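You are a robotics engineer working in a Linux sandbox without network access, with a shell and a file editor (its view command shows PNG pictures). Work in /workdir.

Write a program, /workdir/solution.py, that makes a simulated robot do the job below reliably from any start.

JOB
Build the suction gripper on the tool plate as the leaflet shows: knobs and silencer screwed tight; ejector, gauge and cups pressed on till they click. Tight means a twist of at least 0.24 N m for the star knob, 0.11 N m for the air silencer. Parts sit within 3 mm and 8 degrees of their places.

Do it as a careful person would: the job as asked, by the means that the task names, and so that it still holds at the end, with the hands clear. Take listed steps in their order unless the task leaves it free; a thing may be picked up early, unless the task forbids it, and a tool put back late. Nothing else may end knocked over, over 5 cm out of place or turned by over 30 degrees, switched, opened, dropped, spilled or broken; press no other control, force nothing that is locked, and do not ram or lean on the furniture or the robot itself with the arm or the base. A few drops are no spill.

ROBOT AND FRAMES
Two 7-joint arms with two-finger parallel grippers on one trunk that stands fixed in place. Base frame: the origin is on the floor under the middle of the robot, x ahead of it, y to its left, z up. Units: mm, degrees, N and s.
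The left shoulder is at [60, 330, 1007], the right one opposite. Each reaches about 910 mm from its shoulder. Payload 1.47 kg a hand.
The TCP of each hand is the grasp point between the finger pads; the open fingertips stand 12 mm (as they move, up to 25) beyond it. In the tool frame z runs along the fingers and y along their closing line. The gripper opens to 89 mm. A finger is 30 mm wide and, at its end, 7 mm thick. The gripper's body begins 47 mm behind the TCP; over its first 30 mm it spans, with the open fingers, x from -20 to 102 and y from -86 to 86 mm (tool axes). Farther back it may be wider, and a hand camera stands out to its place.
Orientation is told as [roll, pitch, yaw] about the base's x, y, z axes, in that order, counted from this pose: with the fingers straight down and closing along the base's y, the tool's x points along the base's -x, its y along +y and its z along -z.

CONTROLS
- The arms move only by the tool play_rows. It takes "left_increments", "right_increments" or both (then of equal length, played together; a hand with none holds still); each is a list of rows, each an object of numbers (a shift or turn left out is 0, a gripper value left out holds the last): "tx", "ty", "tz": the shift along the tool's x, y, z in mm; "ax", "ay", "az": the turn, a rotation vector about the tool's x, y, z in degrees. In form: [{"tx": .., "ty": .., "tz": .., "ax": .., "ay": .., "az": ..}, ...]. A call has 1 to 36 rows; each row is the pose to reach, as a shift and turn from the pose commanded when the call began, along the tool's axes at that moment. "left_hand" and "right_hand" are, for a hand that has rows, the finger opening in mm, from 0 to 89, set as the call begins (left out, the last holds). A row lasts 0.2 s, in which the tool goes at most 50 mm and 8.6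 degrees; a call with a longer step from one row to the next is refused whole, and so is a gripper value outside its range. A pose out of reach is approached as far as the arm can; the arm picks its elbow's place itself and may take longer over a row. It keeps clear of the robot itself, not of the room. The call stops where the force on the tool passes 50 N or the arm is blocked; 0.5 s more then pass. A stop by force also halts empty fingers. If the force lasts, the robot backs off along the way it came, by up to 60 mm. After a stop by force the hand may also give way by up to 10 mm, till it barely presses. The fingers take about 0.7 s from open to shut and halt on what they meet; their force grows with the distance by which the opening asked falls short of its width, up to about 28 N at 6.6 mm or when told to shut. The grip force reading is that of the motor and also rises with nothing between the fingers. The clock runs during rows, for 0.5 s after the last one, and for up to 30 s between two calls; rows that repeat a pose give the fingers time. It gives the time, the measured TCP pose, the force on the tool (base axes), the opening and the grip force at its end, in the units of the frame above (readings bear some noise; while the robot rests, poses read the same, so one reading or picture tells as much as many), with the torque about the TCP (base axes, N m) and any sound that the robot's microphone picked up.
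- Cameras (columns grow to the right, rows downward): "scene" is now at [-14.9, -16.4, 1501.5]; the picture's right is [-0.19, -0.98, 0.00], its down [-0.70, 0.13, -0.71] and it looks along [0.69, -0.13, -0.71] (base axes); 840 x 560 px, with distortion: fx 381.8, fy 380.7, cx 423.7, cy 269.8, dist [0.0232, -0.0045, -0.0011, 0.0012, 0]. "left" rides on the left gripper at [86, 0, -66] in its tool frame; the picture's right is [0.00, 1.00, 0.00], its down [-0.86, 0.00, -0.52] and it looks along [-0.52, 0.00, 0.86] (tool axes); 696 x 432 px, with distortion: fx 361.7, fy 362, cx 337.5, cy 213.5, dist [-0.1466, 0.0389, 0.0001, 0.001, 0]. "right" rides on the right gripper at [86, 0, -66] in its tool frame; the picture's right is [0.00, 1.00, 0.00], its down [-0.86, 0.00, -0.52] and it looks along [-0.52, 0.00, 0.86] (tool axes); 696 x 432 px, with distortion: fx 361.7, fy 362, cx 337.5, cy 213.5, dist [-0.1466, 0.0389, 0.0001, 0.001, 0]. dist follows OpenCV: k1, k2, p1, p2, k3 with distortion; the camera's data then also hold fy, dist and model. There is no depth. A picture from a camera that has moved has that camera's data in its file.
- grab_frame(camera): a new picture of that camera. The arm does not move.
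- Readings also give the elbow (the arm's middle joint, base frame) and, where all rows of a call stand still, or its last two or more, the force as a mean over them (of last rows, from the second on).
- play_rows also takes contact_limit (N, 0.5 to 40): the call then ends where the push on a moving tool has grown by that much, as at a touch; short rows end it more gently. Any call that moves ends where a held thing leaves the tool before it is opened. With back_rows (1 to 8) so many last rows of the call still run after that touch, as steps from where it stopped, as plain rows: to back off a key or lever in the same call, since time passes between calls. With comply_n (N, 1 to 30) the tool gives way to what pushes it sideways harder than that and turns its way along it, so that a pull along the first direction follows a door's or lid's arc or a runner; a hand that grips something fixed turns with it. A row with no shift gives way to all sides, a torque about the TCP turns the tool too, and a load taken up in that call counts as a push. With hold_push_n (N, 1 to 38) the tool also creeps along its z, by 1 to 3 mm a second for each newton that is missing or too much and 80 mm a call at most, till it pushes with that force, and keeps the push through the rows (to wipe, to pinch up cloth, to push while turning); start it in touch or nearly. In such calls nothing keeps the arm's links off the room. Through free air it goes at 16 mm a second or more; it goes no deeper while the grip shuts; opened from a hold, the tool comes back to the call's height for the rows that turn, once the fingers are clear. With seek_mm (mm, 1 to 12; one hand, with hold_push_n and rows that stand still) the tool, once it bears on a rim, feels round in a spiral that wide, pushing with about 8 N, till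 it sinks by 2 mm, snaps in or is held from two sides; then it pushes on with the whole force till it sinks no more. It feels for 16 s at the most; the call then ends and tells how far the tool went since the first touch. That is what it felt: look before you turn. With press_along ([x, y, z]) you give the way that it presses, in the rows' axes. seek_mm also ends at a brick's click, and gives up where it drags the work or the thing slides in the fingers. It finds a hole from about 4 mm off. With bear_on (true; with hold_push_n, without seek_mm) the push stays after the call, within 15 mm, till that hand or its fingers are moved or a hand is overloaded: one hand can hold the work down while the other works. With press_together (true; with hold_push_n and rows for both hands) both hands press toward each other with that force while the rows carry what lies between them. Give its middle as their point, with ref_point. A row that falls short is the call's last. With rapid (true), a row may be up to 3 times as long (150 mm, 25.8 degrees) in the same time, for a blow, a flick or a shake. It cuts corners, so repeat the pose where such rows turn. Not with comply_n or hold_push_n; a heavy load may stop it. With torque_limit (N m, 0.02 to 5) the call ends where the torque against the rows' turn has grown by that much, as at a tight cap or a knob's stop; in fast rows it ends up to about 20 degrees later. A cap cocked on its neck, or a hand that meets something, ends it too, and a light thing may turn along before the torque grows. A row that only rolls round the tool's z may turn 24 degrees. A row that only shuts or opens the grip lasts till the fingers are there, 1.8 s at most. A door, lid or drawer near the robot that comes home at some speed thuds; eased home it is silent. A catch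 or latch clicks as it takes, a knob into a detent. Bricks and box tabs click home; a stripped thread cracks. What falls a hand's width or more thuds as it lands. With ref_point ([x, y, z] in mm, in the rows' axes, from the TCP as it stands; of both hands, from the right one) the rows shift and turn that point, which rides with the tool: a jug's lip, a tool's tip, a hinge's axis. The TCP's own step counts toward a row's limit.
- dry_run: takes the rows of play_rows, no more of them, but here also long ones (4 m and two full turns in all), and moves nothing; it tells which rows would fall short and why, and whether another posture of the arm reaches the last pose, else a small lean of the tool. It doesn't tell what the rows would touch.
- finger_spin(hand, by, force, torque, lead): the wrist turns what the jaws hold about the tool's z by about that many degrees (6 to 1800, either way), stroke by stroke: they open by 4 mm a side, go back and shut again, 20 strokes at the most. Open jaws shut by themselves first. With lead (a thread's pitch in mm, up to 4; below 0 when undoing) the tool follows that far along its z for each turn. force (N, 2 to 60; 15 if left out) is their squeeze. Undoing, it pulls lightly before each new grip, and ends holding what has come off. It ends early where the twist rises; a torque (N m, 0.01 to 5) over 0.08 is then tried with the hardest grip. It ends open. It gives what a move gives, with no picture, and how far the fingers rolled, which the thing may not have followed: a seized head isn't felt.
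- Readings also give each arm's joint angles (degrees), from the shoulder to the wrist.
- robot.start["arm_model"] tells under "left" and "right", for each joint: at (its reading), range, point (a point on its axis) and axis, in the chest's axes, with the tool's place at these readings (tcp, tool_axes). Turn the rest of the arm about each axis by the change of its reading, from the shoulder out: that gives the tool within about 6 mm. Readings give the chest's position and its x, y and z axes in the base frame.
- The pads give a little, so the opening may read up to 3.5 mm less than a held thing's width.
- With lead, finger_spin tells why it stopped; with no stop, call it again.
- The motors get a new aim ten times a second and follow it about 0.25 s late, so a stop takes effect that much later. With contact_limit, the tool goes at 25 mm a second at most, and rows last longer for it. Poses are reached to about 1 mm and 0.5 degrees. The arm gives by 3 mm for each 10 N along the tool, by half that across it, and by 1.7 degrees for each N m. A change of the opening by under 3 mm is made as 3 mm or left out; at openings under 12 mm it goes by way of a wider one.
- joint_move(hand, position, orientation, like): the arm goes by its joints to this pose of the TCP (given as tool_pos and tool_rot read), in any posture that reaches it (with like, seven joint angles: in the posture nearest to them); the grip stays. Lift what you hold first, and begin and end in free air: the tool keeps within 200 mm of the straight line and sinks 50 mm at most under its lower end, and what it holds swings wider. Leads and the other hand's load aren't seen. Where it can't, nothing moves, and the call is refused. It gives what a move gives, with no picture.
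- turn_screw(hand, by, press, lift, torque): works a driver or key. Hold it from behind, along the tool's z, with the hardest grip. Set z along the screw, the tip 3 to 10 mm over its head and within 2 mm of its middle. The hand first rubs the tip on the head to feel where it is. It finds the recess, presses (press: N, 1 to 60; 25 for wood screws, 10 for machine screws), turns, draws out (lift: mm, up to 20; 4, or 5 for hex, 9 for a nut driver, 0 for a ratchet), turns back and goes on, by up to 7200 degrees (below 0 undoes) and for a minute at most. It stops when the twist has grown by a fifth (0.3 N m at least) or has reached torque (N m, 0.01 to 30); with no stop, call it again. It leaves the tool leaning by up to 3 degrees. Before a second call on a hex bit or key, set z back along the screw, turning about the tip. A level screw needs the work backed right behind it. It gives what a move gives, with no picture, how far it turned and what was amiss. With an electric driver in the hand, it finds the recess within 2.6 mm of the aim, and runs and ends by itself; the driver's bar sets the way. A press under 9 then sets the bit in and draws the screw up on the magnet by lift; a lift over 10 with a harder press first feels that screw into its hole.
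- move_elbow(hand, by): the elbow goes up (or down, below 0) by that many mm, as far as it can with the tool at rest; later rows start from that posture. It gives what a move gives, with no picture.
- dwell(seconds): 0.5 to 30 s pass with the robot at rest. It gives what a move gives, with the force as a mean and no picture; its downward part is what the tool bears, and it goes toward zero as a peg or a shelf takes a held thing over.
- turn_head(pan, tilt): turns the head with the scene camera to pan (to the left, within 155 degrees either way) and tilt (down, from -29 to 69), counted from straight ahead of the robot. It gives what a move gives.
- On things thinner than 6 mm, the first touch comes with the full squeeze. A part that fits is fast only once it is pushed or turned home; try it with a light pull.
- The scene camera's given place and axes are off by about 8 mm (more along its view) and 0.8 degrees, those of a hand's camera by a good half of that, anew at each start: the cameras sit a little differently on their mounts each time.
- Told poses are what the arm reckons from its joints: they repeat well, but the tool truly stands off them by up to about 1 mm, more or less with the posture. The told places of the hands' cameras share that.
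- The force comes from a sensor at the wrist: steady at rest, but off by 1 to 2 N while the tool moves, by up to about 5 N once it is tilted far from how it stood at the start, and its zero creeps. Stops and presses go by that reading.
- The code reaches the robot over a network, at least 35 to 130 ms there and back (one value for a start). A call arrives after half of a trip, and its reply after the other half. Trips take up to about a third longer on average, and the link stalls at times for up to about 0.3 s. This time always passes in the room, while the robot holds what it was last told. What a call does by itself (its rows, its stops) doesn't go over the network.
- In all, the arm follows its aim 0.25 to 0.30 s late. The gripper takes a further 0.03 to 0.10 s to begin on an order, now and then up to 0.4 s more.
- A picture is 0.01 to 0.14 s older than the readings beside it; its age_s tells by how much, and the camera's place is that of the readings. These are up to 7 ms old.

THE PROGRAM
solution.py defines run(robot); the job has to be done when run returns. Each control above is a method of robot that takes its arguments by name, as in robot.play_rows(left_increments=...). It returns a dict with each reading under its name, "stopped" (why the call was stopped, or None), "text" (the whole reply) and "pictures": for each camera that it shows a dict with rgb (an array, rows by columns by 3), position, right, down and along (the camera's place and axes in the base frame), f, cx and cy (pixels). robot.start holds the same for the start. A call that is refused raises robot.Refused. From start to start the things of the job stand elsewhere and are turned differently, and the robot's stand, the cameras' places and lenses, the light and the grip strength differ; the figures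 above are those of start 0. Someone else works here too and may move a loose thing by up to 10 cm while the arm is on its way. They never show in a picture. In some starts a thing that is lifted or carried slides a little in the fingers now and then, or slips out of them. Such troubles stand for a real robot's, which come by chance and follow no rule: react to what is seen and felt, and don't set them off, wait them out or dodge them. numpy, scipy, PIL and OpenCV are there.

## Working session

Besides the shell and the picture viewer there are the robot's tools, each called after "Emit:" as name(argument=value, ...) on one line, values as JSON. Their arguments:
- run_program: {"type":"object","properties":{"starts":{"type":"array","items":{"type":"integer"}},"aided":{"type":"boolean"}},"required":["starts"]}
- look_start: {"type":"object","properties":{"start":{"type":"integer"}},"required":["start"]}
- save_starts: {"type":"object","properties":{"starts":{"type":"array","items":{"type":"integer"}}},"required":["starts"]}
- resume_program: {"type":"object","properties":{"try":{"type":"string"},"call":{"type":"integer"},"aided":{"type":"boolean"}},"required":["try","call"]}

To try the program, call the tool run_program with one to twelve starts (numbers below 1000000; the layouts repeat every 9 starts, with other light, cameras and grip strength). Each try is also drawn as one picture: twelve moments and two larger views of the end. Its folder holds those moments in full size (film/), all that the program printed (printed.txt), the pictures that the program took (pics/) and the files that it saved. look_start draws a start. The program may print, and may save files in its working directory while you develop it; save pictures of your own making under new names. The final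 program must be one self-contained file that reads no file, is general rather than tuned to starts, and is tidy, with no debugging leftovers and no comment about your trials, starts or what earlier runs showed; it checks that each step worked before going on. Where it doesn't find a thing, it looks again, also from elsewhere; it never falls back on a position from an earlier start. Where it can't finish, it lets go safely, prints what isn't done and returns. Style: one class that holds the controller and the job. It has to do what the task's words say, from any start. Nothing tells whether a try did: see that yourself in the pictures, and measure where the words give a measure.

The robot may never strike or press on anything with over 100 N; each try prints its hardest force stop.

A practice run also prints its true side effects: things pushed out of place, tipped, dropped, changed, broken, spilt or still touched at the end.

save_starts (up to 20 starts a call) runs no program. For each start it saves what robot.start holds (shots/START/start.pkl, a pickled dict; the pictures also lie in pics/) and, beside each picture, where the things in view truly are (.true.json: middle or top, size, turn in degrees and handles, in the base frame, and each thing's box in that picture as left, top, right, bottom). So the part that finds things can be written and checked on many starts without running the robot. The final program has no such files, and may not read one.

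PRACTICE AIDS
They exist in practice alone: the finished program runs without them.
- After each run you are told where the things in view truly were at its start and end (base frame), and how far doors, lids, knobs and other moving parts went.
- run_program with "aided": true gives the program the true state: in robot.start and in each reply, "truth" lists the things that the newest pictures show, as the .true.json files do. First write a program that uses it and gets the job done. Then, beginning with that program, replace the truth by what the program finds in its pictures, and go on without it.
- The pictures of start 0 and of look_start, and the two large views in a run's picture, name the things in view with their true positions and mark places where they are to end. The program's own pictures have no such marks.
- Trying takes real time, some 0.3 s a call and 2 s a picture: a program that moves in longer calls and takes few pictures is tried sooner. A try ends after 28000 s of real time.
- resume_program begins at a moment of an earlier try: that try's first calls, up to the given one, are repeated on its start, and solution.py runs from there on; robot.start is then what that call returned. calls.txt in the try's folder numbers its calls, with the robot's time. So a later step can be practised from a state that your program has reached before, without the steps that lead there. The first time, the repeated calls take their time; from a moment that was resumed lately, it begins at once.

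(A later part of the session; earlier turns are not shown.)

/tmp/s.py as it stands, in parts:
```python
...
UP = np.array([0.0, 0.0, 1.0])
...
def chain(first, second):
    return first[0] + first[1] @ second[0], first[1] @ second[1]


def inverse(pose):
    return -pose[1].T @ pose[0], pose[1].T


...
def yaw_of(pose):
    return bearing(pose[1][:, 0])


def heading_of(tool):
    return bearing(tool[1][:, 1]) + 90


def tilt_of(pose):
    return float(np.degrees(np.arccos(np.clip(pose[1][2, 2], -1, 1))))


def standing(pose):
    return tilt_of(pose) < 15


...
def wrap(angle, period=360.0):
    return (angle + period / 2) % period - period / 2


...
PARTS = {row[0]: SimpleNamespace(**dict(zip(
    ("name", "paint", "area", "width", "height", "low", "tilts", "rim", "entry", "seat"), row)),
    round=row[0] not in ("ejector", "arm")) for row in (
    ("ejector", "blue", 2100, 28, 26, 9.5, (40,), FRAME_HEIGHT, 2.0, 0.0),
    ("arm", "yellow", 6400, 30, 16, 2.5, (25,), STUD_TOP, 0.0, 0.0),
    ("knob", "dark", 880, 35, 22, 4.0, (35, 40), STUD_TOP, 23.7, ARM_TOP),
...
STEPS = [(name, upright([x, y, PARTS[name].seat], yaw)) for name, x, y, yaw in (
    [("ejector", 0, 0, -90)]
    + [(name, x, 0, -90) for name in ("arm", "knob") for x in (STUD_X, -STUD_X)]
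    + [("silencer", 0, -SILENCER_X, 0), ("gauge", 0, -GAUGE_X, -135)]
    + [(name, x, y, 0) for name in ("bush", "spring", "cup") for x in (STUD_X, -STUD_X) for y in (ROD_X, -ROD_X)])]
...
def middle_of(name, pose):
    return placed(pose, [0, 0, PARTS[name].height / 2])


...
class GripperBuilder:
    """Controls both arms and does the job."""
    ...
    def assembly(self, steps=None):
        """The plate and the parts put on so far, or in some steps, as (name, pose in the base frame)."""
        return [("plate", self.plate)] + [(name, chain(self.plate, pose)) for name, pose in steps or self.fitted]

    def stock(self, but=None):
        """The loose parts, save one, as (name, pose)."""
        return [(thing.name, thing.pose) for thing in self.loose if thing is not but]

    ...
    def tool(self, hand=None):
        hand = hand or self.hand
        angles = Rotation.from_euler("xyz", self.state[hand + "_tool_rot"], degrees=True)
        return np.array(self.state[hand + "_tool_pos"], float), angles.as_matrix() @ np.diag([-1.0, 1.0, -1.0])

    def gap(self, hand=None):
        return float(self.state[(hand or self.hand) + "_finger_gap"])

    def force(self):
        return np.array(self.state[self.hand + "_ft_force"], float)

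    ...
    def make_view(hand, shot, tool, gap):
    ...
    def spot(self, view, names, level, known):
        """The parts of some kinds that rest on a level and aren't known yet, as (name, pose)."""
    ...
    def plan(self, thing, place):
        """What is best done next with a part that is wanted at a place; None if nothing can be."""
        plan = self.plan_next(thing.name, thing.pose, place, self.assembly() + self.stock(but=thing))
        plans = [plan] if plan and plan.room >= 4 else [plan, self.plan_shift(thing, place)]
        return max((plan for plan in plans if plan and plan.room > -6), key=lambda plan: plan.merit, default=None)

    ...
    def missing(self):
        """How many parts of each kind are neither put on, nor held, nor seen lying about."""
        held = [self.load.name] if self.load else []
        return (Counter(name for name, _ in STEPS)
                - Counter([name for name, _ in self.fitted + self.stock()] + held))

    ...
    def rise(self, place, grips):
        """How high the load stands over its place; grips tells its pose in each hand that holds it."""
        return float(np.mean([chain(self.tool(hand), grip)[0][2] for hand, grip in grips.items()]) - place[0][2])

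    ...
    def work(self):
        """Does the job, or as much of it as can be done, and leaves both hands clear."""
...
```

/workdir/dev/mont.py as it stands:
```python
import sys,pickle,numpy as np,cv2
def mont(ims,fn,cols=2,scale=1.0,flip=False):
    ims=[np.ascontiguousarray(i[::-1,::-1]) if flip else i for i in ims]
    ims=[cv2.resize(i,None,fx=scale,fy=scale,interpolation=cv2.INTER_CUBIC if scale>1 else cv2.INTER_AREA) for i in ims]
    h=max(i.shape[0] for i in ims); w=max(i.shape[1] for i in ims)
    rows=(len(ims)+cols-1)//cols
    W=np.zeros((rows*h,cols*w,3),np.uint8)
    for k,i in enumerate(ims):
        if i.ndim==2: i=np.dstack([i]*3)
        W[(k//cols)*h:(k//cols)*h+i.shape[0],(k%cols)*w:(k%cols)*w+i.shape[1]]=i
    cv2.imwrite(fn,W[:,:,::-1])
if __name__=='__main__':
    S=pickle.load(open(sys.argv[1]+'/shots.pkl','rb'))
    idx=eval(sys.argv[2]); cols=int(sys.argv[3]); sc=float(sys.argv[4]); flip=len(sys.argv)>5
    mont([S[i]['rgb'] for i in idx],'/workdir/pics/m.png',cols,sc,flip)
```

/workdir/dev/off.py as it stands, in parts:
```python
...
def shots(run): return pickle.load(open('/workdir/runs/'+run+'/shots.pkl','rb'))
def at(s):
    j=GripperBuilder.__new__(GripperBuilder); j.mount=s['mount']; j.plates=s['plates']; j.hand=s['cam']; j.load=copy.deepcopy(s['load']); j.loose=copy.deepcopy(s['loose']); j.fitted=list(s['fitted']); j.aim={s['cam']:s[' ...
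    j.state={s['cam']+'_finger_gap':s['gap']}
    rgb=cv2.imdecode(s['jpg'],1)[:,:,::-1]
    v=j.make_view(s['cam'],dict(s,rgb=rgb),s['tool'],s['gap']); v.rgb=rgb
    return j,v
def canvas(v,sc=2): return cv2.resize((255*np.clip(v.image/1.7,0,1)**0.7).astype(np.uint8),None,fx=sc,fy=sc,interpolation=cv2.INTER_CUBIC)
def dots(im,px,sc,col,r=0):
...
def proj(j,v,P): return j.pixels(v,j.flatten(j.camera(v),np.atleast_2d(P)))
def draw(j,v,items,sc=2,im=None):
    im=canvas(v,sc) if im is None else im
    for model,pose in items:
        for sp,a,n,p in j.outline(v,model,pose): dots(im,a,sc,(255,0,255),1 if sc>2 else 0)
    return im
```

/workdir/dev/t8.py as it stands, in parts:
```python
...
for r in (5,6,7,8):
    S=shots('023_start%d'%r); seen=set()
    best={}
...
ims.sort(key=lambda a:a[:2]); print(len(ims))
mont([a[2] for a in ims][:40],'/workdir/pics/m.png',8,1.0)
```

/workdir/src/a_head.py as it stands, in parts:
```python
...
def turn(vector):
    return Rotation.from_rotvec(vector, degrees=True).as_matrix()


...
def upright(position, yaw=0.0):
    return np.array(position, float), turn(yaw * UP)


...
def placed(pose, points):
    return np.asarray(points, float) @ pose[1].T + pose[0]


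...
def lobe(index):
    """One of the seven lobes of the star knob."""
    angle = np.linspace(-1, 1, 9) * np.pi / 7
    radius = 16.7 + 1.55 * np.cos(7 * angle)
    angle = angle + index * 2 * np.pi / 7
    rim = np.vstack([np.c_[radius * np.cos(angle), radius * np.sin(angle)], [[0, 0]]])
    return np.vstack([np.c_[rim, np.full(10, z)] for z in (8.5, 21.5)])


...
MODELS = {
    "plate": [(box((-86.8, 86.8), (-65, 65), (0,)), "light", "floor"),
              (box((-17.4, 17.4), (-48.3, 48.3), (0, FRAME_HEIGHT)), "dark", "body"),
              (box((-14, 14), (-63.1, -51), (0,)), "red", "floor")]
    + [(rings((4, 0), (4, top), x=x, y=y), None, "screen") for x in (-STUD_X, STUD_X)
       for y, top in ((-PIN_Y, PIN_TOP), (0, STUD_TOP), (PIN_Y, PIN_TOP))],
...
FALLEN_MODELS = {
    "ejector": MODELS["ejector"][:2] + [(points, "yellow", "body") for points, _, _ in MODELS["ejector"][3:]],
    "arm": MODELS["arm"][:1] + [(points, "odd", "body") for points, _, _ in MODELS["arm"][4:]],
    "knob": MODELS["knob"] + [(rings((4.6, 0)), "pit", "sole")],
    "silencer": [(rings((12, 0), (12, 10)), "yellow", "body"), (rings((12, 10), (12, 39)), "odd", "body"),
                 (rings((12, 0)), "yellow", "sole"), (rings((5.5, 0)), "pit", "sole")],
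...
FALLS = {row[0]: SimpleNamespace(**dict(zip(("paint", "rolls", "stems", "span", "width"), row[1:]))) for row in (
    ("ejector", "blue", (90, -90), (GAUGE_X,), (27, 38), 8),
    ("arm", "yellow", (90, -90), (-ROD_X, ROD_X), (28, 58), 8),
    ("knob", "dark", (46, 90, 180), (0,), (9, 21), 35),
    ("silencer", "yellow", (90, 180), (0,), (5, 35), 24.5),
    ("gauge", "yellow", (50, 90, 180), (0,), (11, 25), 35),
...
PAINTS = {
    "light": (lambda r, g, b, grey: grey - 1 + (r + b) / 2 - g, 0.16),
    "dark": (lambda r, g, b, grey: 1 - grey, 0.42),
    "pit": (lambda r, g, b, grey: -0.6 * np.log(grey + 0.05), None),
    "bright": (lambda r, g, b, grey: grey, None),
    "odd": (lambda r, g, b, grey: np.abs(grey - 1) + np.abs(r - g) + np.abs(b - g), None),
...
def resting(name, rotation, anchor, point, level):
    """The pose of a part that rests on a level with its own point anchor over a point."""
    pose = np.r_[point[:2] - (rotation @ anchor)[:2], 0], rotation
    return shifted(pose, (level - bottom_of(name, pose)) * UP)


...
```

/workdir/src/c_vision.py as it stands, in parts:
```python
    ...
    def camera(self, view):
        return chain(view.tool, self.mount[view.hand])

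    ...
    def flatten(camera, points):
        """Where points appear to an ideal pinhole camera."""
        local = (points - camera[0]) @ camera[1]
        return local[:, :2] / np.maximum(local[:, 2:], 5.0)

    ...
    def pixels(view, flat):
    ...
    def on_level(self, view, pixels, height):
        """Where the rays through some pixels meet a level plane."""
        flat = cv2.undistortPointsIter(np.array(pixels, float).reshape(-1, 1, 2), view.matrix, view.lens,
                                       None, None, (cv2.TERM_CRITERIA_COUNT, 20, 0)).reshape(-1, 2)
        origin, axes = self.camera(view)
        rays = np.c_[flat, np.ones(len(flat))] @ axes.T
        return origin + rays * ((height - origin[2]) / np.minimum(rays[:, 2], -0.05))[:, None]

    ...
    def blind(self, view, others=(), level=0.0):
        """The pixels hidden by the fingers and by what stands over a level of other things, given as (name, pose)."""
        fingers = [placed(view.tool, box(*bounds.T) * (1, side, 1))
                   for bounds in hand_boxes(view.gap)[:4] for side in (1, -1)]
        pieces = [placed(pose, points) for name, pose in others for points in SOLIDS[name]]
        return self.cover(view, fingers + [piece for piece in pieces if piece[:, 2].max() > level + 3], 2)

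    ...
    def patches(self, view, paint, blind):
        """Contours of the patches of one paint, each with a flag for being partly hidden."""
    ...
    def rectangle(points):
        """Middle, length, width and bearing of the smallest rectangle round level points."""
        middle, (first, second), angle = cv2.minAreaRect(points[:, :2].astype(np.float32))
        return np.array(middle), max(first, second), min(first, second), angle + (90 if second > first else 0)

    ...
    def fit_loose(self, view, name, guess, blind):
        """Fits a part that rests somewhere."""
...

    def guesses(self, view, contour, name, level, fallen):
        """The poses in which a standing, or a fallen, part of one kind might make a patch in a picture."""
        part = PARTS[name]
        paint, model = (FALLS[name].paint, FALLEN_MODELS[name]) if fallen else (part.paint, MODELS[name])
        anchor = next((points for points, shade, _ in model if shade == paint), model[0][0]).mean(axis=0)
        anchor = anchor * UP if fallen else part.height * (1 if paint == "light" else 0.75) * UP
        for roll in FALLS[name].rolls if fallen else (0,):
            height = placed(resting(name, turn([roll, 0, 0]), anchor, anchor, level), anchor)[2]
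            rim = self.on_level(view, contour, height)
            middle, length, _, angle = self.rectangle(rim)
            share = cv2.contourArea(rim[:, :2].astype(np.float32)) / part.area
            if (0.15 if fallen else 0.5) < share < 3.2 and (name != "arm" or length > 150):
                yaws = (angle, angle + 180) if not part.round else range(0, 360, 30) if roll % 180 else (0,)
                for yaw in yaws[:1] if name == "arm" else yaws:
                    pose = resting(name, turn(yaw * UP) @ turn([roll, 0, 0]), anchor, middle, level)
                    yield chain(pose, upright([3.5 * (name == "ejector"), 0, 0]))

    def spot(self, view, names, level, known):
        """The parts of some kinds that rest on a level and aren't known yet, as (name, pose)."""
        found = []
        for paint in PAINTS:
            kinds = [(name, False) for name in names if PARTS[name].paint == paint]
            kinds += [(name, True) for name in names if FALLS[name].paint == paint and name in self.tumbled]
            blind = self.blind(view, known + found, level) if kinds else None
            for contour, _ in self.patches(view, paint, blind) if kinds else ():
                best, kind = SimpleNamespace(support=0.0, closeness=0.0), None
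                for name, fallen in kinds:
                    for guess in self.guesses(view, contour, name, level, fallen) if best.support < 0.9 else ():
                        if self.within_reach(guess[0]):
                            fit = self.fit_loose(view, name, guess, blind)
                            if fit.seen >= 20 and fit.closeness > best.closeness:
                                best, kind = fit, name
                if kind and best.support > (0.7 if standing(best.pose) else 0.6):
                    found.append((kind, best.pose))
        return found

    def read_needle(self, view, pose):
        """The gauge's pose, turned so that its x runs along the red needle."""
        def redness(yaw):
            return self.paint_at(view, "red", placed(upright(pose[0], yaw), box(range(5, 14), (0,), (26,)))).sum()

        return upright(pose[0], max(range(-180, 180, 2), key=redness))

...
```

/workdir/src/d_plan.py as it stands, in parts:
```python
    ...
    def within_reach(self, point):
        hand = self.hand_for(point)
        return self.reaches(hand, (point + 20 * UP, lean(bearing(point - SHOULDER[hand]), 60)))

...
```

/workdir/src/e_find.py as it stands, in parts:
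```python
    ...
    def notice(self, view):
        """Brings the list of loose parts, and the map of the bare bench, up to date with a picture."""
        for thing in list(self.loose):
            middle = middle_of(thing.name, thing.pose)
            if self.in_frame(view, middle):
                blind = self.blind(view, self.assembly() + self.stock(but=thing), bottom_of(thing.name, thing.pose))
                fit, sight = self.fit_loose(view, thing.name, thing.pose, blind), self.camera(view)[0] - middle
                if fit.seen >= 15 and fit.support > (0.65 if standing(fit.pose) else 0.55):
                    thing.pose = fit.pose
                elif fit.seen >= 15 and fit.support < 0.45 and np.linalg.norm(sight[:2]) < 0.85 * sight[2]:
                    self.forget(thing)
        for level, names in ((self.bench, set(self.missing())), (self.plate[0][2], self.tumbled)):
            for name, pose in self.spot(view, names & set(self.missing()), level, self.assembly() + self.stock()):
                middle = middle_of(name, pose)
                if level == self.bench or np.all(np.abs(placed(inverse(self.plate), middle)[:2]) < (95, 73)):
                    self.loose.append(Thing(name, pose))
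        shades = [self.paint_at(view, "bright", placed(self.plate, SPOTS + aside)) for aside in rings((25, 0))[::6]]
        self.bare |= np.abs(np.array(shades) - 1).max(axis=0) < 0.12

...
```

```bash
cd /workdir; cat > dev/lint.py <<'EOF'
import ast,sys,builtins,re
src=open(sys.argv[1]).read(); tree=ast.parse(src)
import symtable
top=symtable.symtable(src,'s','exec'); G={s.get_name() for s in top.get_symbols() if s.is_assigned() or s.is_imported() or s.is_namespace()}|set(dir(builtins))
used=set()
def walk(t):
    for s in t.get_symbols():
        if s.is_referenced() and (s.is_global() or t is top):
            used.add(s.get_name())
            if s.get_name() not in G: print('undefined',s.get_name(),'in',t.get_name())
    for c in t.get_children(): walk(c)
walk(top)
print('unused globals',sorted(G-used-set(dir(builtins))-{'run'}))
meth={n.name for n in ast.walk(tree) if isinstance(n,ast.FunctionDef)}
attrs={n.attr for n in ast.walk(tree) if isinstance(n,ast.Attribute) and isinstance(n.ctx,ast.Store)}
loads={n.attr for n in ast.walk(tree) if isinstance(n,ast.Attribute) and isinstance(n.ctx,ast.Load)}
for n in ast.walk(tree):
    if isinstance(n,ast.Attribute) and isinstance(n.value,ast.Name) and n.value.id=='self' and n.attr not in meth|attrs: print('no attr',n.attr,n.lineno)
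for c in tree.body:
    if isinstance(c,ast.ClassDef):
        for f in c.body:
            if isinstance(f,ast.FunctionDef) and f.name not in loads and f.name[0]!='_': print('unused method',f.name)
for i,l in enumerate(src.split('\n')):
    if len(l)>120: print('long',i+1,l.strip()[:50])
EOF
cat > dev/x_log.py <<'EOF'

import pickle,os,time,traceback,builtins,copy,sys
def print(*a,**k):
    builtins.print(*a,**k)
    with open('log.txt','a') as f: builtins.print(*a,file=f)
np.set_printoptions(precision=1,suppress=True,linewidth=200)
class Thing(SimpleNamespace):
    def __init__(s,name=None,pose=None): s.name=name; s.pose=pose
    __eq__=object.__eq__; __hash__=object.__hash__
class Proxy:
    def __init__(s,r): s.r=r; s.n=0; s.start=r.start; s.Refused=r.Refused; s.last={}
    def __getattr__(s,k):
        f=getattr(s.r,k)
        def g(**kw):
            s.n+=1; s.last=f(**kw); return s.last
        return g
def fp(p): return '(%.1f %.1f %.1f y%.0f t%.0f)'%(*p[0],yaw_of(p),tilt_of(p))
class X(GripperBuilder):
    shots=[]; VERB=1; CP={}
    def __init__(self,robot,resume=None):
        super().__init__(Proxy(robot)); self.t0=time.time()
        if resume:
            d=pickle.load(open('/workdir/runs/'+resume[0]+'/cp.pkl','rb'))[resume[1]]; d=pickle.loads(d); self.robot.n=d.pop('n'); self.__dict__.update(d); self.t0=time.time()
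            self.loose=[Thing(*t) for t in self.loose]
            self.fitted=[next((s for s in STEPS if s[0]==n and np.allclose(s[1][0],p[0])),(n,p)) for n,p in self.fitted]
    def log(self,*a):
        line=' '.join(str(x) for x in ('%4d %5.0f'%(self.robot.n,self.state['t']),)+a)
        with open('log.txt','a') as f: f.write(line+'\n')
    def cp(self,tag):
        d={k:v for k,v in self.__dict__.items() if k not in('robot',)}; d['n']=self.robot.n; d['loose']=self.stock()
        d['state']={k:v for k,v in self.state.items() if k!='pictures'}
        self.CP[self.robot.n]=pickle.dumps(d); self.log('== cp',tag,'real %.0f cpu %.0f'%(time.time()-self.t0,time.process_time()))
    def truth(self,name=None):
        T=self.robot.last.get('truth') or []
        if isinstance(T,dict): T=T.get('things',T)
        return [t for t in T if name is None or name in t['name']]
    def look(self):
        v=super().look(); shot=self.robot.last['pictures'][self.hand]
        rec={k:x for k,x in shot.items() if k!='rgb'}
        rec.update(jpg=cv2.imencode('.jpg',shot['rgb'][:,:,::-1],[1,95,cv2.IMWRITE_JPEG_SAMPLING_FACTOR,cv2.IMWRITE_JPEG_SAMPLING_FACTOR_444])[1],cam=self.hand,tool=v.tool,gap=v.gap,mount=dict(self.mount),n=self.robot.n,plates=dict(self.plates),load=copy.deepcopy(self.load),fitted=list(self.fitted),loose=self.stock(),tumbled=set(self.tumbled),truth=self.truth(),by=sys._getframe(1).f_code.co_name)
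        v.idx=len(self.shots); self.shots.append(rec); return v
    def save(self):
        pickle.dump(self.shots,open('shots.pkl','wb')); pickle.dump(self.CP,open('cp.pkl','wb'))
    def play(self,paths,gap=None,**o):
        try: r=super().play(paths,gap,**o)
        finally:
            extra=[x[:160] for x in self.state['text'].split('\n') if not x.startswith(('t:','left_','right_','chest','head','left joints','right joints')) and 'as much as was asked' not in x and 'torque grew' not in x and x.strip() and 'truth' not in x[:8]]
            if extra: self.log('   !',extra,self.tool()[0],'by',sys._getframe(2).f_code.co_name,sys._getframe(3).f_code.co_name)
        return r
    def feel(self,shift,limit=4.0,step=3.0):
        a=self.here; r=super().feel(shift,limit,step)
        if r: self.log('     felt after %.1f of %.1f'%(np.linalg.norm(self.tool()[0]-a[0]),np.linalg.norm(shift)),'F',self.force())
        return r
    def lower(self,place,grips):
        r=super().lower(place,grips)
        self.log('     lower',*[chain(self.tool(h),g)[0]-place[0] for h,g in grips.items()],'F',self.force(),'gap',self.gap()); return r
    def slide_home(self,part,place,grips):
        n=self.robot.n
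        try: return super().slide_home(part,place,grips)
        finally:
            if self.robot.n>n: self.log('     SLID calls',self.robot.n-n,'rise %.1f'%self.rise(place,grips))
    def calibrate(self,s):
        r=super().calibrate(s); self.log('cal',self.hand,len(s),'%.2f'%r,fp(self.plate)); return r
    def notice(self,view):
        old={id(t):(t,t.pose) for t in self.loose}; t0=time.process_time(); r=super().notice(view); new={id(t):t for t in self.loose}
        f=lambda s,t,p:'%s%s%s%s'%(s,t.name,middle_of(t.name,p).round().astype(int)[:2+int(p[0][2]>780)],'' if standing(p) else 't%.0f'%tilt_of(p))
        ch=[f('+',t,t.pose) for k,t in new.items() if k not in old]+[f('-',t,p) for k,(t,p) in old.items() if k not in new]
        dt=time.process_time()-t0
        if ch or dt>3: self.log('  notice #%d %.1fs'%(view.idx,dt),*ch,'missing',dict(self.missing()) if self.done or len(self.plates)>1 else '')
        return r
    def pick_up(self,thing,plan):
        self.log('  pick' if plan.purpose=='take' else '  '+plan.purpose.upper(),thing.name,fp(thing.pose),plan.hand,'hd %.0f tilt %.0f room %.1f'%(wrap(heading_of(plan.tool)),np.degrees(np.arctan2(plan.tool[1][2,0],-plan.tool[1][2,2])),plan.room),'slant'*int(plan.way[2]<.99),'#%d'%(len(self.shots)-1))
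        r=super().pick_up(thing,plan)
        if not r: self.log('  PICK FAILED',self.state['stopped'],self.gap())
        return r
    def grasp(self,*a):
        r=super().grasp(*a)
        if not r or not a[-1]: self.log('   grasp',r,'gap',self.gap())
        return r
    def set_down(self,pose,way):
        self.log('   set down',fp(pose)); return super().set_down(pose,way)
    def check_load(self,view):
        L=self.load; g=chain(view.tool,L.grip); r=super().check_load(view); q=chain(view.tool,L.grip)
        T=[t for t in self.truth(L.name) if np.linalg.norm(np.array(t['centre'][:2])-q[0][:2])<25]
        tr=''.join(' true %s tilt %s'%(np.array(t['centre'])-q[0]-UP*(37.5 if L.name=='arm' else PARTS[L.name].height/2),t['tilt']) for t in T)
        self.log('   load #%d'%view.idx,q[0]-g[0],'bias %.1f sup %.2f/%d gap %.1f'%(L.bias or 0,r.support,r.seen,self.gap()),tr); return r
    def measure(self,view,place):
        r=super().measure(view,place); self.log('   measure #%d'%view.idx,r[0]-place[0],'%.1f'%wrap(yaw_of(r)-yaw_of(place)),'FAILED'*(r is place),'hd %.0f'%wrap(heading_of(view.tool))); return r
    def locate_arm(self):
        r=super().locate_arm(); self.log('   arm at',fp(r),'#%d'%(len(self.shots)-1),self.lf); return r
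    def fit(self,view,model,guess,*a,**k):
        r=super().fit(view,model,guess,*a,**k)
        if sys._getframe(2).f_code.co_name=='locate_arm' or sys._getframe(1).f_code.co_name=='locate_arm':
            if getattr(self,'lfi',None)!=view.idx or r.closeness>self.lfc: self.lfi=view.idx; self.lfc=r.closeness; self.lf=fp(chain(inverse(self.plate),r.pose))+' %.2f'%r.support
        return r
    def press_home(self,part,place,grips,zero):
        self.fs=[]; self.pg=(place,grips)
        try: return super().press_home(part,place,grips,zero)
        finally: self.log('   press',' '.join(self.fs),'rise %.1f'%self.rise(place,grips))
    def push(self,force,zero):
        r=super().push(force,zero)
        if force: self.fs.append('%.0f/%.1f'%(r,self.rise(*self.pg)))
        return r
    def twist(self,p):
        r=super().twist(p); self.tw.append('%.2f'%r); return r
    def screw_home(self,part,place):
        self.tw=[]
        try: return super().screw_home(part,place)
        finally: self.log('   screw',self.strokes,' '.join(self.tw[-10:]))
    def regain(self,part,place):
        n=self.robot.n; r=super().regain(part,place)
        if self.robot.n>n: self.log('   REGAIN',r is not None)
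        return r
    def do_step(self,name,spot):
        self.cp(self.done); self.log('STEP',self.done,name,spot[0]); return super().do_step(name,spot)
EOF
cat > dev/full.py <<'EOF'
def run(robot):
    j=X(robot)
    try:
        j.work(); j.log('END real %.0f cpu %.0f'%(time.time()-j.t0,time.process_time()))
    except Exception: print(traceback.format_exc())
    finally: j.save()
EOF
cat > dev/res.sh <<'EOF'
# usage: res.sh RUN call  -> builds a solution that resumes there
cd /workdir
cat > dev/resume.py <<F
def run(robot):
    j=X(robot,('$1',$2)); j.prepare=lambda:None
    try:
        j.work(); j.log('END real %.0f'%(time.time()-j.t0))
    except Exception: print(traceback.format_exc())
    finally: j.save()
F
sed -i 's/; j.prepare=lambda:None/; X.prepare=lambda s:None/' dev/resume.py
sh dev/mk.sh resume; grep -E "^ *$2 .*== cp" runs/$1/log.txt
EOF
cat > dev/mk.sh <<'EOF'
cd /workdir; cat src/[a-z]_*.py > /tmp/s.py; python3 dev/lint.py /tmp/s.py
if [ "$1" = clean ]; then cp /tmp/s.py solution.py; else cat src/[a-y]_*.py dev/x_log.py dev/$1.py > solution.py; fi
EOF
python3 - <<'EOF'
s=open('/workdir/dev/off.py').read()
a=s.index('def at(s):'); b=s.index('def canvas')
s=s[:a]+'''class FakeRobot:
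    Refused=RuntimeError
    start={h+k:v for h in('left','right') for k,v in(('_tool_pos',[0,0,0]),('_tool_rot',[0,0,0]))}
def at(s):
    j=GripperBuilder(FakeRobot()); j.mount=s['mount']; j.plates=s['plates']; j.hand=s['cam']; j.load=copy.deepcopy(s['load'])
    j.loose=[Thing(*t) if isinstance(t,tuple) else Thing(t.name,t.pose) for t in s['loose']]; j.fitted=list(s['fitted']); j.aim={s['cam']:s['tool']}; j.tumbled=set(s.get('tumbled',()))
    j.state={s['cam']+'_finger_gap':s['gap']}
    rgb=cv2.imdecode(s['jpg'],1)[:,:,::-1]
    v=j.make_view(s['cam'],dict(s,rgb=rgb),s['tool'],s['gap']); v.rgb=rgb
    return j,v
'''+s[b:]
open('/workdir/dev/off.py','w').write(s)
EOF
sh dev/mk.sh full
cat > dev/t10.py <<'EOF'
from off import *
# initial survey with the new code, against truth
for run in ('022_start2','023_start5','024_start4'):
    S=shots(run); J=None
    for i,s in enumerate(S[:16]):
        if s['by']!='survey': continue
        j,v=at(s); j.loose=J.loose if J else []; j.bare=J.bare if J else j.bare; J=j
        t=time.process_time(); n=len(j.loose); j.notice(v)
        print(run,i,'%.2fs'%(time.process_time()-t),[(t.name,t.pose[0][:2].round().tolist()) for t in j.loose[n:]],len(j.loose),j.bare.sum())
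    print(j.missing())
    t=time.process_time()
    for th in j.loose:
        place=next(p for n,p in j.assembly(STEPS) if n==th.name)
        t=time.process_time(); p=j.plan(th,place)
        print(th.name,th.pose[0].round(),p and (p.purpose,p.hand,round(heading_of(p.tool)),round(p.room,1),round(p.merit,1)),'%.2fs'%(time.process_time()-t))
EOF
cd dev; python3 t10.py
```

```text
unused globals ['PIN_TOP', '_', 'lobe', 'skeleton']
long 293 for wide, thick, front, back in ((15, 7, 0, 18), (
long 539 return np.linalg.norm(flat) < 1.3 and np.all(np.ab
long 838 return float(min(np.max([low[0] - x, x - high[0], 
long 869 free = np.all([placed(pose, corners)[..., 2].min(a
022_start2 5 0.20s [('cup', [730.0, -291.0]), ('cup', [780.0, -210.0]), ('cup', [824.0, -326.0]), ('spring', [693.0, -229.0])] 4 35
022_start2 6 0.32s [('bush', [527.0, -223.0]), ('bush', [571.0, -282.0]), ('bush', [578.0, -390.0]), ('bush', [694.0, -169.0]), ('spring', [523.0, -305.0])] 9 91
022_start2 7 0.26s [('cup', [591.0, -128.0]), ('spring', [623.0, -261.0]), ('spring', [753.0, -376.0])] 12 125
022_start2 13 0.90s [('silencer', [772.0, 352.0]), ('knob', [626.0, 319.0]), ('arm', [666.0, 237.0]), ('arm', [672.0, 154.0])] 16 131
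022_start2 14 0.82s [('gauge', [676.0, 431.0]), ('knob', [541.0, 355.0]), ('ejector', [701.0, 330.0])] 19 157
022_start2 15 0.72s [] 19 186
Counter()
cup [ 730. -290.  740.] ('take', 'right', 0, 13.5, 9.9) 0.01s
cup [ 780. -210.  740.] ('take', 'right', 20, 17.8, 9.6) 0.02s
cup [ 824. -325.  740.] ('take', 'right', 0, 22.8, 10.0) 0.01s
spring [ 693. -228.  740.] ('take', 'right', 10, 18.2, 10.0) 0.01s
bush [ 527. -223.  740.] ('take', 'right', 10, 23.9, 9.9) 0.02s
bush [ 572. -281.  740.] ('take', 'right', 10, 14.7, 9.8) 0.02s
bush [ 578. -389.  740.] ('take', 'right', -10, 25.9, 9.9) 0.02s
bush [ 694. -169.  740.] ('take', 'right', 10, 14.3, 9.9) 0.02s
spring [ 523. -305.  740.] ('take', 'right', 0, 17.6, 9.9) 0.01s
cup [ 591. -128.  740.] ('take', 'right', 20, 18.5, 10.0) 0.01s
spring [ 623. -261.  740.] ('take', 'right', 10, 21.9, 9.9) 0.01s
spring [ 753. -376.  740.] ('take', 'right', 0, 14.8, 9.9) 0.01s
silencer [771. 353. 740.] ('take', 'left', 0, 22.3, 9.9) 0.02s
knob [627. 321. 740.] ('take', 'left', -3, 17.7, 8.9) 0.00s
arm [666. 238. 741.] ('take', 'left', 2, 16.9, 9.6) 0.00s
arm [672. 156. 740.] ('take', 'left', 14, 22.7, 9.0) 0.00s
gauge [675. 431. 740.] ('take', 'left', 10, 18.5, 10.0) 0.01s
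knob [542. 356. 740.] ('take', 'left', 1, 33.7, 8.9) 0.00s
ejector [700. 330. 740.] ('take', 'left', -69, 16.5, 7.7) 0.00s
023_start5 6 0.52s [('cup', [692.0, -346.0]), ('cup', [767.0, -359.0]), ('cup', [818.0, -121.0]), ('spring', [631.0, -267.0]), ('spring', [633.0, -429.0]), ('spring', [744.0, -262.0])] 6 20
023_start5 7 0.39s [('cup', [713.0, -161.0]), ('bush', [532.0, -284.0]), ('bush', [573.0, -378.0]), ('bush', [574.0, -273.0]), ('bush', [586.0, -191.0])] 11 72
023_start5 8 0.30s [('spring', [564.0, -114.0])] 12 100
023_start5 14 0.61s [('gauge', [756.0, 398.0]), ('silencer', [869.0, 244.0]), ('arm', [675.0, 140.0]), ('arm', [681.0, 245.0])] 16 108
023_start5 15 0.73s [('knob', [544.0, 336.0]), ('ejector', [673.0, 333.0])] 18 141
Counter({'knob': 1})
cup [ 692. -346.  740.] ('take', 'right', 0, 23.8, 10.0) 0.01s
cup [ 767. -359.  741.] ('take', 'right', 0, 17.8, 9.9) 0.01s
cup [ 819. -120.  741.] ('take', 'right', 50, 4.8, 3.6) 0.08s
spring [ 630. -266.  741.] ('take', 'right', 10, 23.9, 9.9) 0.01s
spring [ 633. -429.  741.] ('take', 'right', -10, 30.7, 10.0) 0.01s
spring [ 745. -262.  741.] ('take', 'right', 10, 11.7, 9.9) 0.01s
cup [ 714. -160.  741.] ('take', 'right', 10, 16.6, 9.8) 0.01s
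bush [ 531. -284.  741.] ('take', 'right', 10, 13.1, 9.9) 0.01s
bush [ 573. -378.  741.] ('take', 'right', -10, 26.7, 9.8) 0.01s
bush [ 574. -273.  741.] ('take', 'right', 10, 14.1, 9.9) 0.01s
bush [ 586. -190.  741.] ('take', 'right', 10, 22.6, 9.8) 0.02s
spring [ 564. -114.  741.] ('take', 'right', 20, 30.8, 9.9) 0.01s
gauge [755. 398. 740.] ('take', 'left', 0, 26.3, 9.8) 0.01s
silencer [869. 245. 740.] ('take', 'left', 0, 5.3, 5.0) 0.05s
arm [675. 141. 740.] ('take', 'left', 17, 22.8, 8.9) 0.00s
arm [681. 245. 741.] ('take', 'left', -4, 13.1, 9.9) 0.00s
knob [544. 336. 740.] ('take', 'left', -8, 32.7, 8.7) 0.00s
ejector [673. 333. 740.] ('take', 'left', -55, 25.3, 8.1) 0.00s
024_start4 5 0.19s [('cup', [697.0, -255.0]), ('cup', [740.0, -358.0]), ('cup', [785.0, -200.0]), ('spring', [620.0, -211.0])] 4 13
024_start4 6 0.27s [('cup', [697.0, -154.0]), ('bush', [511.0, -329.0]), ('bush', [596.0, -286.0]), ('bush', [624.0, -95.0]), ('spring', [647.0, -319.0])] 9 68
024_start4 7 0.33s [('bush', [592.0, -145.0]), ('spring', [554.0, -143.0]), ('spring', [599.0, -352.0])] 12 102
024_start4 13 0.93s [('silencer', [749.0, 311.0]), ('gauge', [750.0, 371.0]), ('arm', [733.0, 145.0]), ('arm', [829.0, 247.0]), ('ejector', [679.0, 308.0])] 17 113
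024_start4 14 0.87s [('knob', [522.0, 333.0]), ('knob', [594.0, 270.0])] 19 161
024_start4 15 0.56s [] 19 198
Counter()
cup [ 696. -255.  739.] ('take', 'right', 10, 27.6, 9.9) 0.01s
cup [ 740. -358.  739.] ('take', 'right', 0, 17.7, 9.9) 0.01s
cup [ 786. -200.  739.] ('take', 'right', 10, 19.3, 10.0) 0.01s
spring [ 620. -211.  739.] ('take', 'right', 10, 16.6, 9.9) 0.01s
cup [ 697. -154.  739.] ('take', 'right', 20, 10.6, 9.8) 0.01s
bush [ 511. -329.  739.] ('take', 'right', 0, 39.5, 10.0) 0.01s
bush [ 596. -285.  739.] ('take', 'right', 0, 16.4, 9.8) 0.01s
bush [627. -98. 739.] ('take', 'right', 70, 5.6, 2.0) 0.16s
spring [ 647. -318.  739.] ('take', 'right', 0, 13.6, 10.0) 0.01s
bush [ 592. -145.  739.] ('take', 'right', 0, 7.8, 7.2) 0.09s
spring [ 554. -143.  739.] ('take', 'right', 10, 9.8, 9.5) 0.02s
spring [ 599. -352.  739.] ('take', 'right', 0, 14.0, 9.9) 0.01s
silencer [748. 311. 740.] ('take', 'left', 0, 11.3, 9.9) 0.01s
gauge [748. 370. 740.] ('take', 'left', -10, 12.5, 9.6) 0.02s
arm [733. 144. 740.] ('take', 'left', -4, 27.3, 9.6) 0.00s
arm [829. 247. 741.] ('take', 'left', 5, 24.2, 9.6) 0.00s
ejector [679. 307. 740.] ('take', 'left', 268, 15.8, 7.0) 0.00s
knob [521. 333. 740.] ('take', 'left', 10, 30.1, 8.7) 0.00s
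knob [594. 270. 740.] ('take', 'left', -7, 28.8, 9.0) 0.00s
```

```bash
cd /workdir/dev; cat > t11.py <<'EOF'
from off import *
import collections
NM={'star knob':'knob','suction cup':'cup','coil spring':'spring','guide bush':'bush','cup arm':'arm'}
def nm(t):
    for k in PARTS:
        if k in t['name'] and not (k=='cup' and 'arm' in t['name']): return k
stat=collections.defaultdict(lambda:[0,0,0]); ims=[]; T=0;N=0
for r in eval(sys.argv[1]):
    S=shots('023_start%d'%r)
    for i,s in enumerate(S):
        if s['by']!='run': continue
        j,v=at(s); j.loose=[]; j.load=None; j.tumbled=set(PARTS)
        t0=time.process_time(); j.notice(v); T+=time.process_time()-t0; N+=1
        used=set(); bad=[]
        for t in s['truth']:
            n=nm(t); c=np.array(t['centre'])
            if n is None or c[2]<700: continue
            p=proj(j,v,c)[0]
            if not(50<p[0]<646 and 40<p[1]<392) or j.blind(v)[int(p[1])-15:int(p[1])+15,int(p[0])-20:int(p[0])+20].any(): continue
            sight=j.camera(v)[0]-c
            if np.linalg.norm(sight[:2])>0.7*sight[2]: continue
            key=(n,int(round(t['tilt']/15)*15)); stat[key][0]+=1
            m=[th for th in j.loose if th.name==n and np.linalg.norm((middle_of(n,th.pose) if n!='arm' else placed(th.pose,[0,0,37.5]))[:2]-c[:2])<8]
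            if m:
                stat[key][1]+=1; tl=tilt_of(m[0].pose)
                if n in('bush','spring'): ok=abs(min(tl,180-tl)-min(t['tilt'],180-t['tilt']))<20
                else: ok=abs(tl-t['tilt'])<20
                stat[key][2]+=ok
                if not ok: bad.append((key,round(tl),p))
            else: bad.append((key,None,p))
        for th in j.loose:
            c=middle_of(th.name,th.pose) if th.name!='arm' else placed(th.pose,[0,0,37.5])
            if th.name in('knob','cup','bush','spring','arm') and not any(nm(t)==th.name and np.linalg.norm(np.array(t['centre'][:2])-c[:2])<8 for t in s['truth']): bad.append((('FP '+th.name,0),round(tilt_of(th.pose)),proj(j,v,c)[0]))
        if bad:
            im=draw(j,v,[((MODELS if standing(t.pose) else FALLEN_MODELS)[t.name],t.pose) for t in j.loose],2)
            for key,tl,p in bad:
                c=cv2.getRectSubPix(im,(200,200),(float(2*p[0]),float(2*p[1]))); cv2.putText(c,'%d/%d %s%d>%s'%(r,i,*key,tl),(3,14),0,0.5,(255,0,0),2); ims.append((key,c))
for k in sorted(stat): print(k,stat[k])
print('time',T/N,len(ims))
ims.sort(key=lambda a:a[0]); pickle.dump(ims,open('/tmp/bad.pkl','wb'))
st=max(1,len(ims)//48+1); mont([a[1] for a in ims[::st]],'/workdir/pics/m.png',8,1.0)
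EOF
time python3 t11.py "(5,6,7,8)"
```

```text
Still running in the background as job /tmp/bash_jobs.1000/1ad93fd2b57a (pid 4271).
```

```bash
kill -- -$(cat /tmp/bash_jobs.1000/1ad93fd2b57a/pid); cd /workdir/dev; cat > t12.py <<'EOF'
from off import *
import cProfile,pstats
S=shots('023_start5'); R=[s for s in S if s['by']=='run']; print(len(R))
j,v=at(R[6]); j.loose=[]; j.load=None; j.tumbled=set(PARTS)
cProfile.run('j.notice(v)','/tmp/p'); pstats.Stats('/tmp/p').sort_stats('cumtime').print_stats(22)
print([(t.name,t.pose[0].round(),round(tilt_of(t.pose))) for t in j.loose])
EOF
timeout 300 python3 t12.py | cut -c1-170; nproc; top -bn1 | head -12
```

```text
26
Thu Dec 24 11:31:20 2026    /tmp/p

         15800045 function calls (15776914 primitive calls) in 29.231 seconds

   Ordered by: cumulative time
   List reduced from 225 to 22 due to restriction <22>

   ncalls  tottime  percall  cumtime  percall filename:lineno(function)
        1    0.000    0.000   29.231   29.231 {built-in method builtins.exec}
        1    0.000    0.000   29.231   29.231 <string>:1(<module>)
        1    0.000    0.000   29.231   29.231 <string>:1067(notice)
        2    0.011    0.006   29.229   14.614 <string>:744(spot)
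      914    0.014    0.000   28.781    0.031 <string>:710(fit_loose)
     1149    0.081    0.000   28.737    0.025 <string>:651(fit)
     4353    2.053    0.000   19.925    0.005 <string>:602(edges)
     4353    3.765    0.001   11.296    0.003 <string>:566(outline)
     4216    0.735    0.000    8.548    0.002 <string>:637(solve)
    83768    0.077    0.000    6.954    0.000 <string>:667(<lambda>)
   131135    3.738    0.000    6.535    0.000 <string>:527(pixels)
    84780    0.499    0.000    5.819    0.000 <string>:633(misfit)
   447352    2.339    0.000    2.339    0.000 {method 'reduce' of 'numpy.ufunc' objects}
   225496    0.131    0.000    1.924    0.000 {method 'sum' of 'numpy.ndarray' objects}
    43361    0.622    0.000    1.521    0.000 <string>:606(visible)
    90145    0.518    0.000    1.200    0.000 <string>:659(moved)
   136813    0.984    0.000    0.984    0.000 <string>:521(flatten)


[('knob', array([608., 376., 762.]), 180), ('bush', array([673., 402., 740.]), 0), ('arm', array([681., 245., 740.]), 0), ('ejector', array([671., 333., 740.]), 0)]
2
top - 11:31:20 up  3:44,  0 users,  load average: 1.04, 0.91, 0.55
Tasks: 80 total, 1 running, 78 sleep, 0 d-sleep, 0 stopped, 1 zombie
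%Cpu(s):  0.0 us,  2.3 sy,  0.0 ni, 93.2 id,  2.3 wa,  0.0 hi,  0.0 si,  2.3 st 
MiB Mem :   3984.7 total,   3612.1 free,    325.2 used,    271.1 buff/cache     
MiB Swap:      0.0 total,      0.0 free,      0.0 used.   3659.5 avail Mem 

  PID USER      PR  NI    VIRT    RES    SHR S  %CPU  %MEM     TIME+ COMMAND
    1 root      10 -10   65344  13288   9900 S   0.0   0.3   0:48.59 process_a+
    2 root      20   0       0      0      0 S   0.0   0.0   0:00.00 kthreadd
    3 root      20   0       0      0      0 S   0.0   0.0   0:00.00 pool_work+
    4 root       0 -20       0      0      0 I   0.0   0.0   0:00.00 kworker/R+
    5 root       0 -20       0      0      0 I   0.0   0.0   0:00.00 kworker/R+
```

```bash
cd /workdir; python3 - <<'EOF'
s=open('src/c_vision.py').read()
a=s.index('    def guesses('); b=s.index('    def read_needle')
s=s[:a]+'''    def guesses(self, view, contour, name, level, fallen):
        """The likeliest poses in which a standing, or a fallen, part makes a patch: (overlap, pose)."""
        part, camera = PARTS[name], self.camera(view)
        paint, model = (FALLS[name].paint, FALLEN_MODELS[name]) if fallen else (part.paint, MODELS[name])
        painted = np.vstack([points for points, shade, _ in model if shade == paint] or [model[0][0]])
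        anchor = (painted.min(axis=0) + painted.max(axis=0)) / 2
        patch = cv2.convexHull(contour.astype(np.float32))

        def overlap(pose):
            shape = cv2.convexHull(self.pixels(view, self.flatten(camera, placed(pose, painted))).astype(np.float32))
            shared = cv2.intersectConvexConvex(patch, shape)[0]
            return shared / (cv2.contourArea(patch) + cv2.contourArea(shape) - shared)

        for roll in FALLS[name].rolls if fallen else (0,):
            lying = resting(name, turn([roll, 0, 0]), anchor, np.zeros(3), level)
            middle, _, _, angle = self.rectangle(self.on_level(view, contour, placed(lying, anchor)[2]))
            spot = np.r_[middle, level]
            on_plate = np.all(np.abs(placed(inverse(self.plate), spot)[:2]) < (100, 78))
            if self.within_reach(spot) and (on_plate or level == self.bench):
                yaws = (angle, angle + 180) if not part.round else range(0, 360, 20) if roll % 180 else (0,)
                poses = [chain(upright(np.r_[middle, 0], yaw), lying) for yaw in yaws[:1 if name == "arm" else None]]
                yield from sorted([(overlap(pose), pose) for pose in poses], key=lambda guess: -guess[0])[:4]

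    def spot(self, view, names, level, known):
        """The parts of some kinds that rest on a level and aren't known yet, as (name, pose)."""
        found = []
        for paint in PAINTS:
            kinds = [(name, False) for name in names if PARTS[name].paint == paint]
            kinds += [(name, True) for name in names if FALLS[name].paint == paint and name in self.tumbled]
            blind = self.blind(view, known + found, level) if kinds else None
            for contour, _ in self.patches(view, paint, blind) if kinds else ():
                guesses = sorted([(overlap, name, pose) for name, fallen in kinds
                                  for overlap, pose in self.guesses(view, contour, name, level, fallen)],
                                 key=lambda guess: -guess[0])
                best, kind = SimpleNamespace(support=0.0, closeness=0.0), None
                for overlap, name, guess in guesses[:12]:
                    if overlap > max(0.3, 0.6 * guesses[0][0]):
                        fit = self.fit_loose(view, name, guess, blind)
                        if fit.seen >= 20 and fit.closeness > best.closeness:
                            best, kind = fit, name
                if kind and self.convincing(kind, best):
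                    found.append((kind, best.pose))
        return found

    @staticmethod
    def convincing(name, fit):
        return fit.seen >= 15 and fit.support > (0.65 if standing(fit.pose) and name != "spring" else 0.55)

'''+s[b:]
open('src/c_vision.py','w').write(s)
s=open('src/e_find.py').read()
s=s.replace('if fit.seen >= 15 and fit.support > (0.65 if standing(fit.pose) else 0.55):','if self.convincing(thing.name, fit):')
a=s.index('            for name, pose in self.spot('); b=s.index('        shades =')
s=s[:a]+'''            found = self.spot(view, names & set(self.missing()), level, self.assembly() + self.stock())
            self.loose += [Thing(name, pose) for name, pose in found]
'''+s[b:]
open('src/e_find.py','w').write(s)
EOF
cd dev; timeout 300 python3 t12.py | cut -c1-170 | grep -E "seconds|fit_loose|guesses|knob"; timeout 500 python3 t11.py "(5,6)"
```

```text
         2474567 function calls (2471115 primitive calls) in 5.113 seconds
       79    0.002    0.000    4.668    0.059 <string>:710(fit_loose)
      660    0.014    0.000    0.356    0.001 <string>:727(guesses)
[('knob', array([608., 376., 762.]), 180), ('bush', array([673., 402., 740.]), 0), ('silencer', array([686., 370., 779.]), 180), ('arm', array([681., 245., 740.]), 0), ('
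('arm', 0) [18, 16, 16]
('bush', 0) [33, 32, 24]
('cup', 0) [19, 18, 18]
('cup', 60) [9, 8, 8]
('cup', 90) [13, 7, 7]
('cup', 180) [17, 16, 16]
('knob', 0) [3, 1, 1]
('knob', 180) [19, 15, 12]
('spring', 0) [35, 33, 31]
('spring', 90) [12, 8, 7]
time 2.8822886489615382 61
```

View /workdir/pics/m.png

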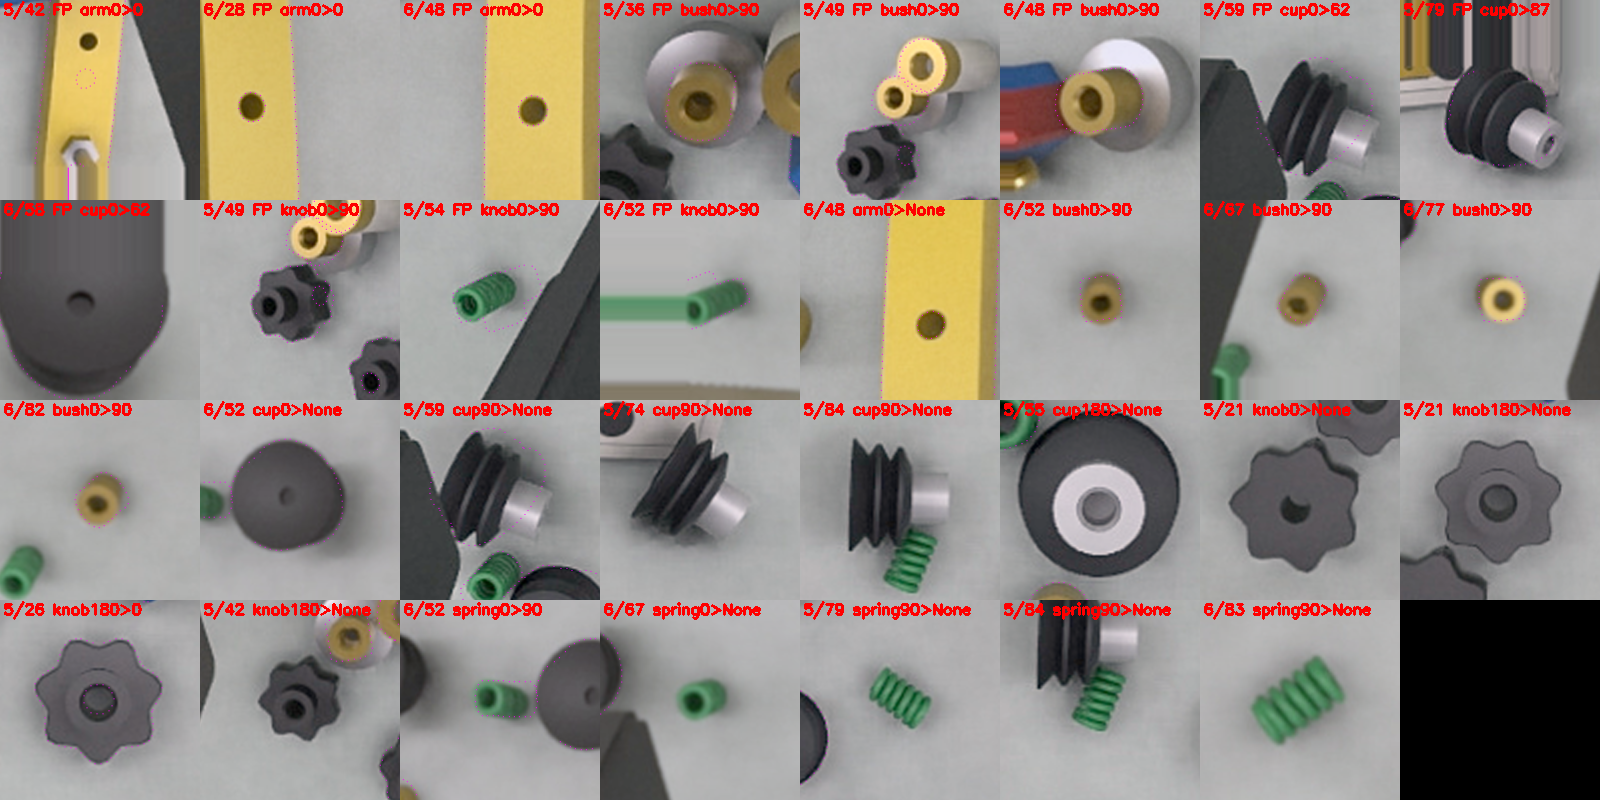

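```bash
cd /workdir/dev; cat > t13.py <<'EOF'
from off import *
ims=[]
for r,i,n,tl in eval(sys.argv[1]):
    s=shots('023_start%d'%r)[i]; j,v=at(s); j.loose=[]; j.load=None; j.tumbled={n}
    j.convincing=lambda n,f: (F.append(f),True)[1]; F=[]
    out=j.spot(v,{n},j.bench,j.assembly())
    im=draw(j,v,[((MODELS if standing(p) else FALLEN_MODELS)[n],p) for _,p in out],4)
    for (_,p),f in zip(out,F):
        if tl is not None and abs(tilt_of(p)-tl)>35 or f.support<0.3: continue
        q=proj(j,v,middle_of(n,p))[0]
        c=cv2.getRectSubPix(im,(400,400),(float(4*q[0]),float(4*q[1]))); cv2.putText(c,'%d/%d t%.0f s%.2f c%.2f n%d'%(r,i,tilt_of(p),f.support,f.closeness,f.seen),(3,18),0,0.6,(255,0,0),2); ims.append(c)
mont(ims[:12],'/workdir/pics/m.png',4,1.0)
EOF
python3 t13.py "[(5,84,'cup',90),(5,74,'cup',90),(5,84,'spring',90),(6,83,'spring',90),(5,36,'gauge',None),(5,36,'silencer',None),(6,48,'gauge',None)]"
```

```text
(no output)
```

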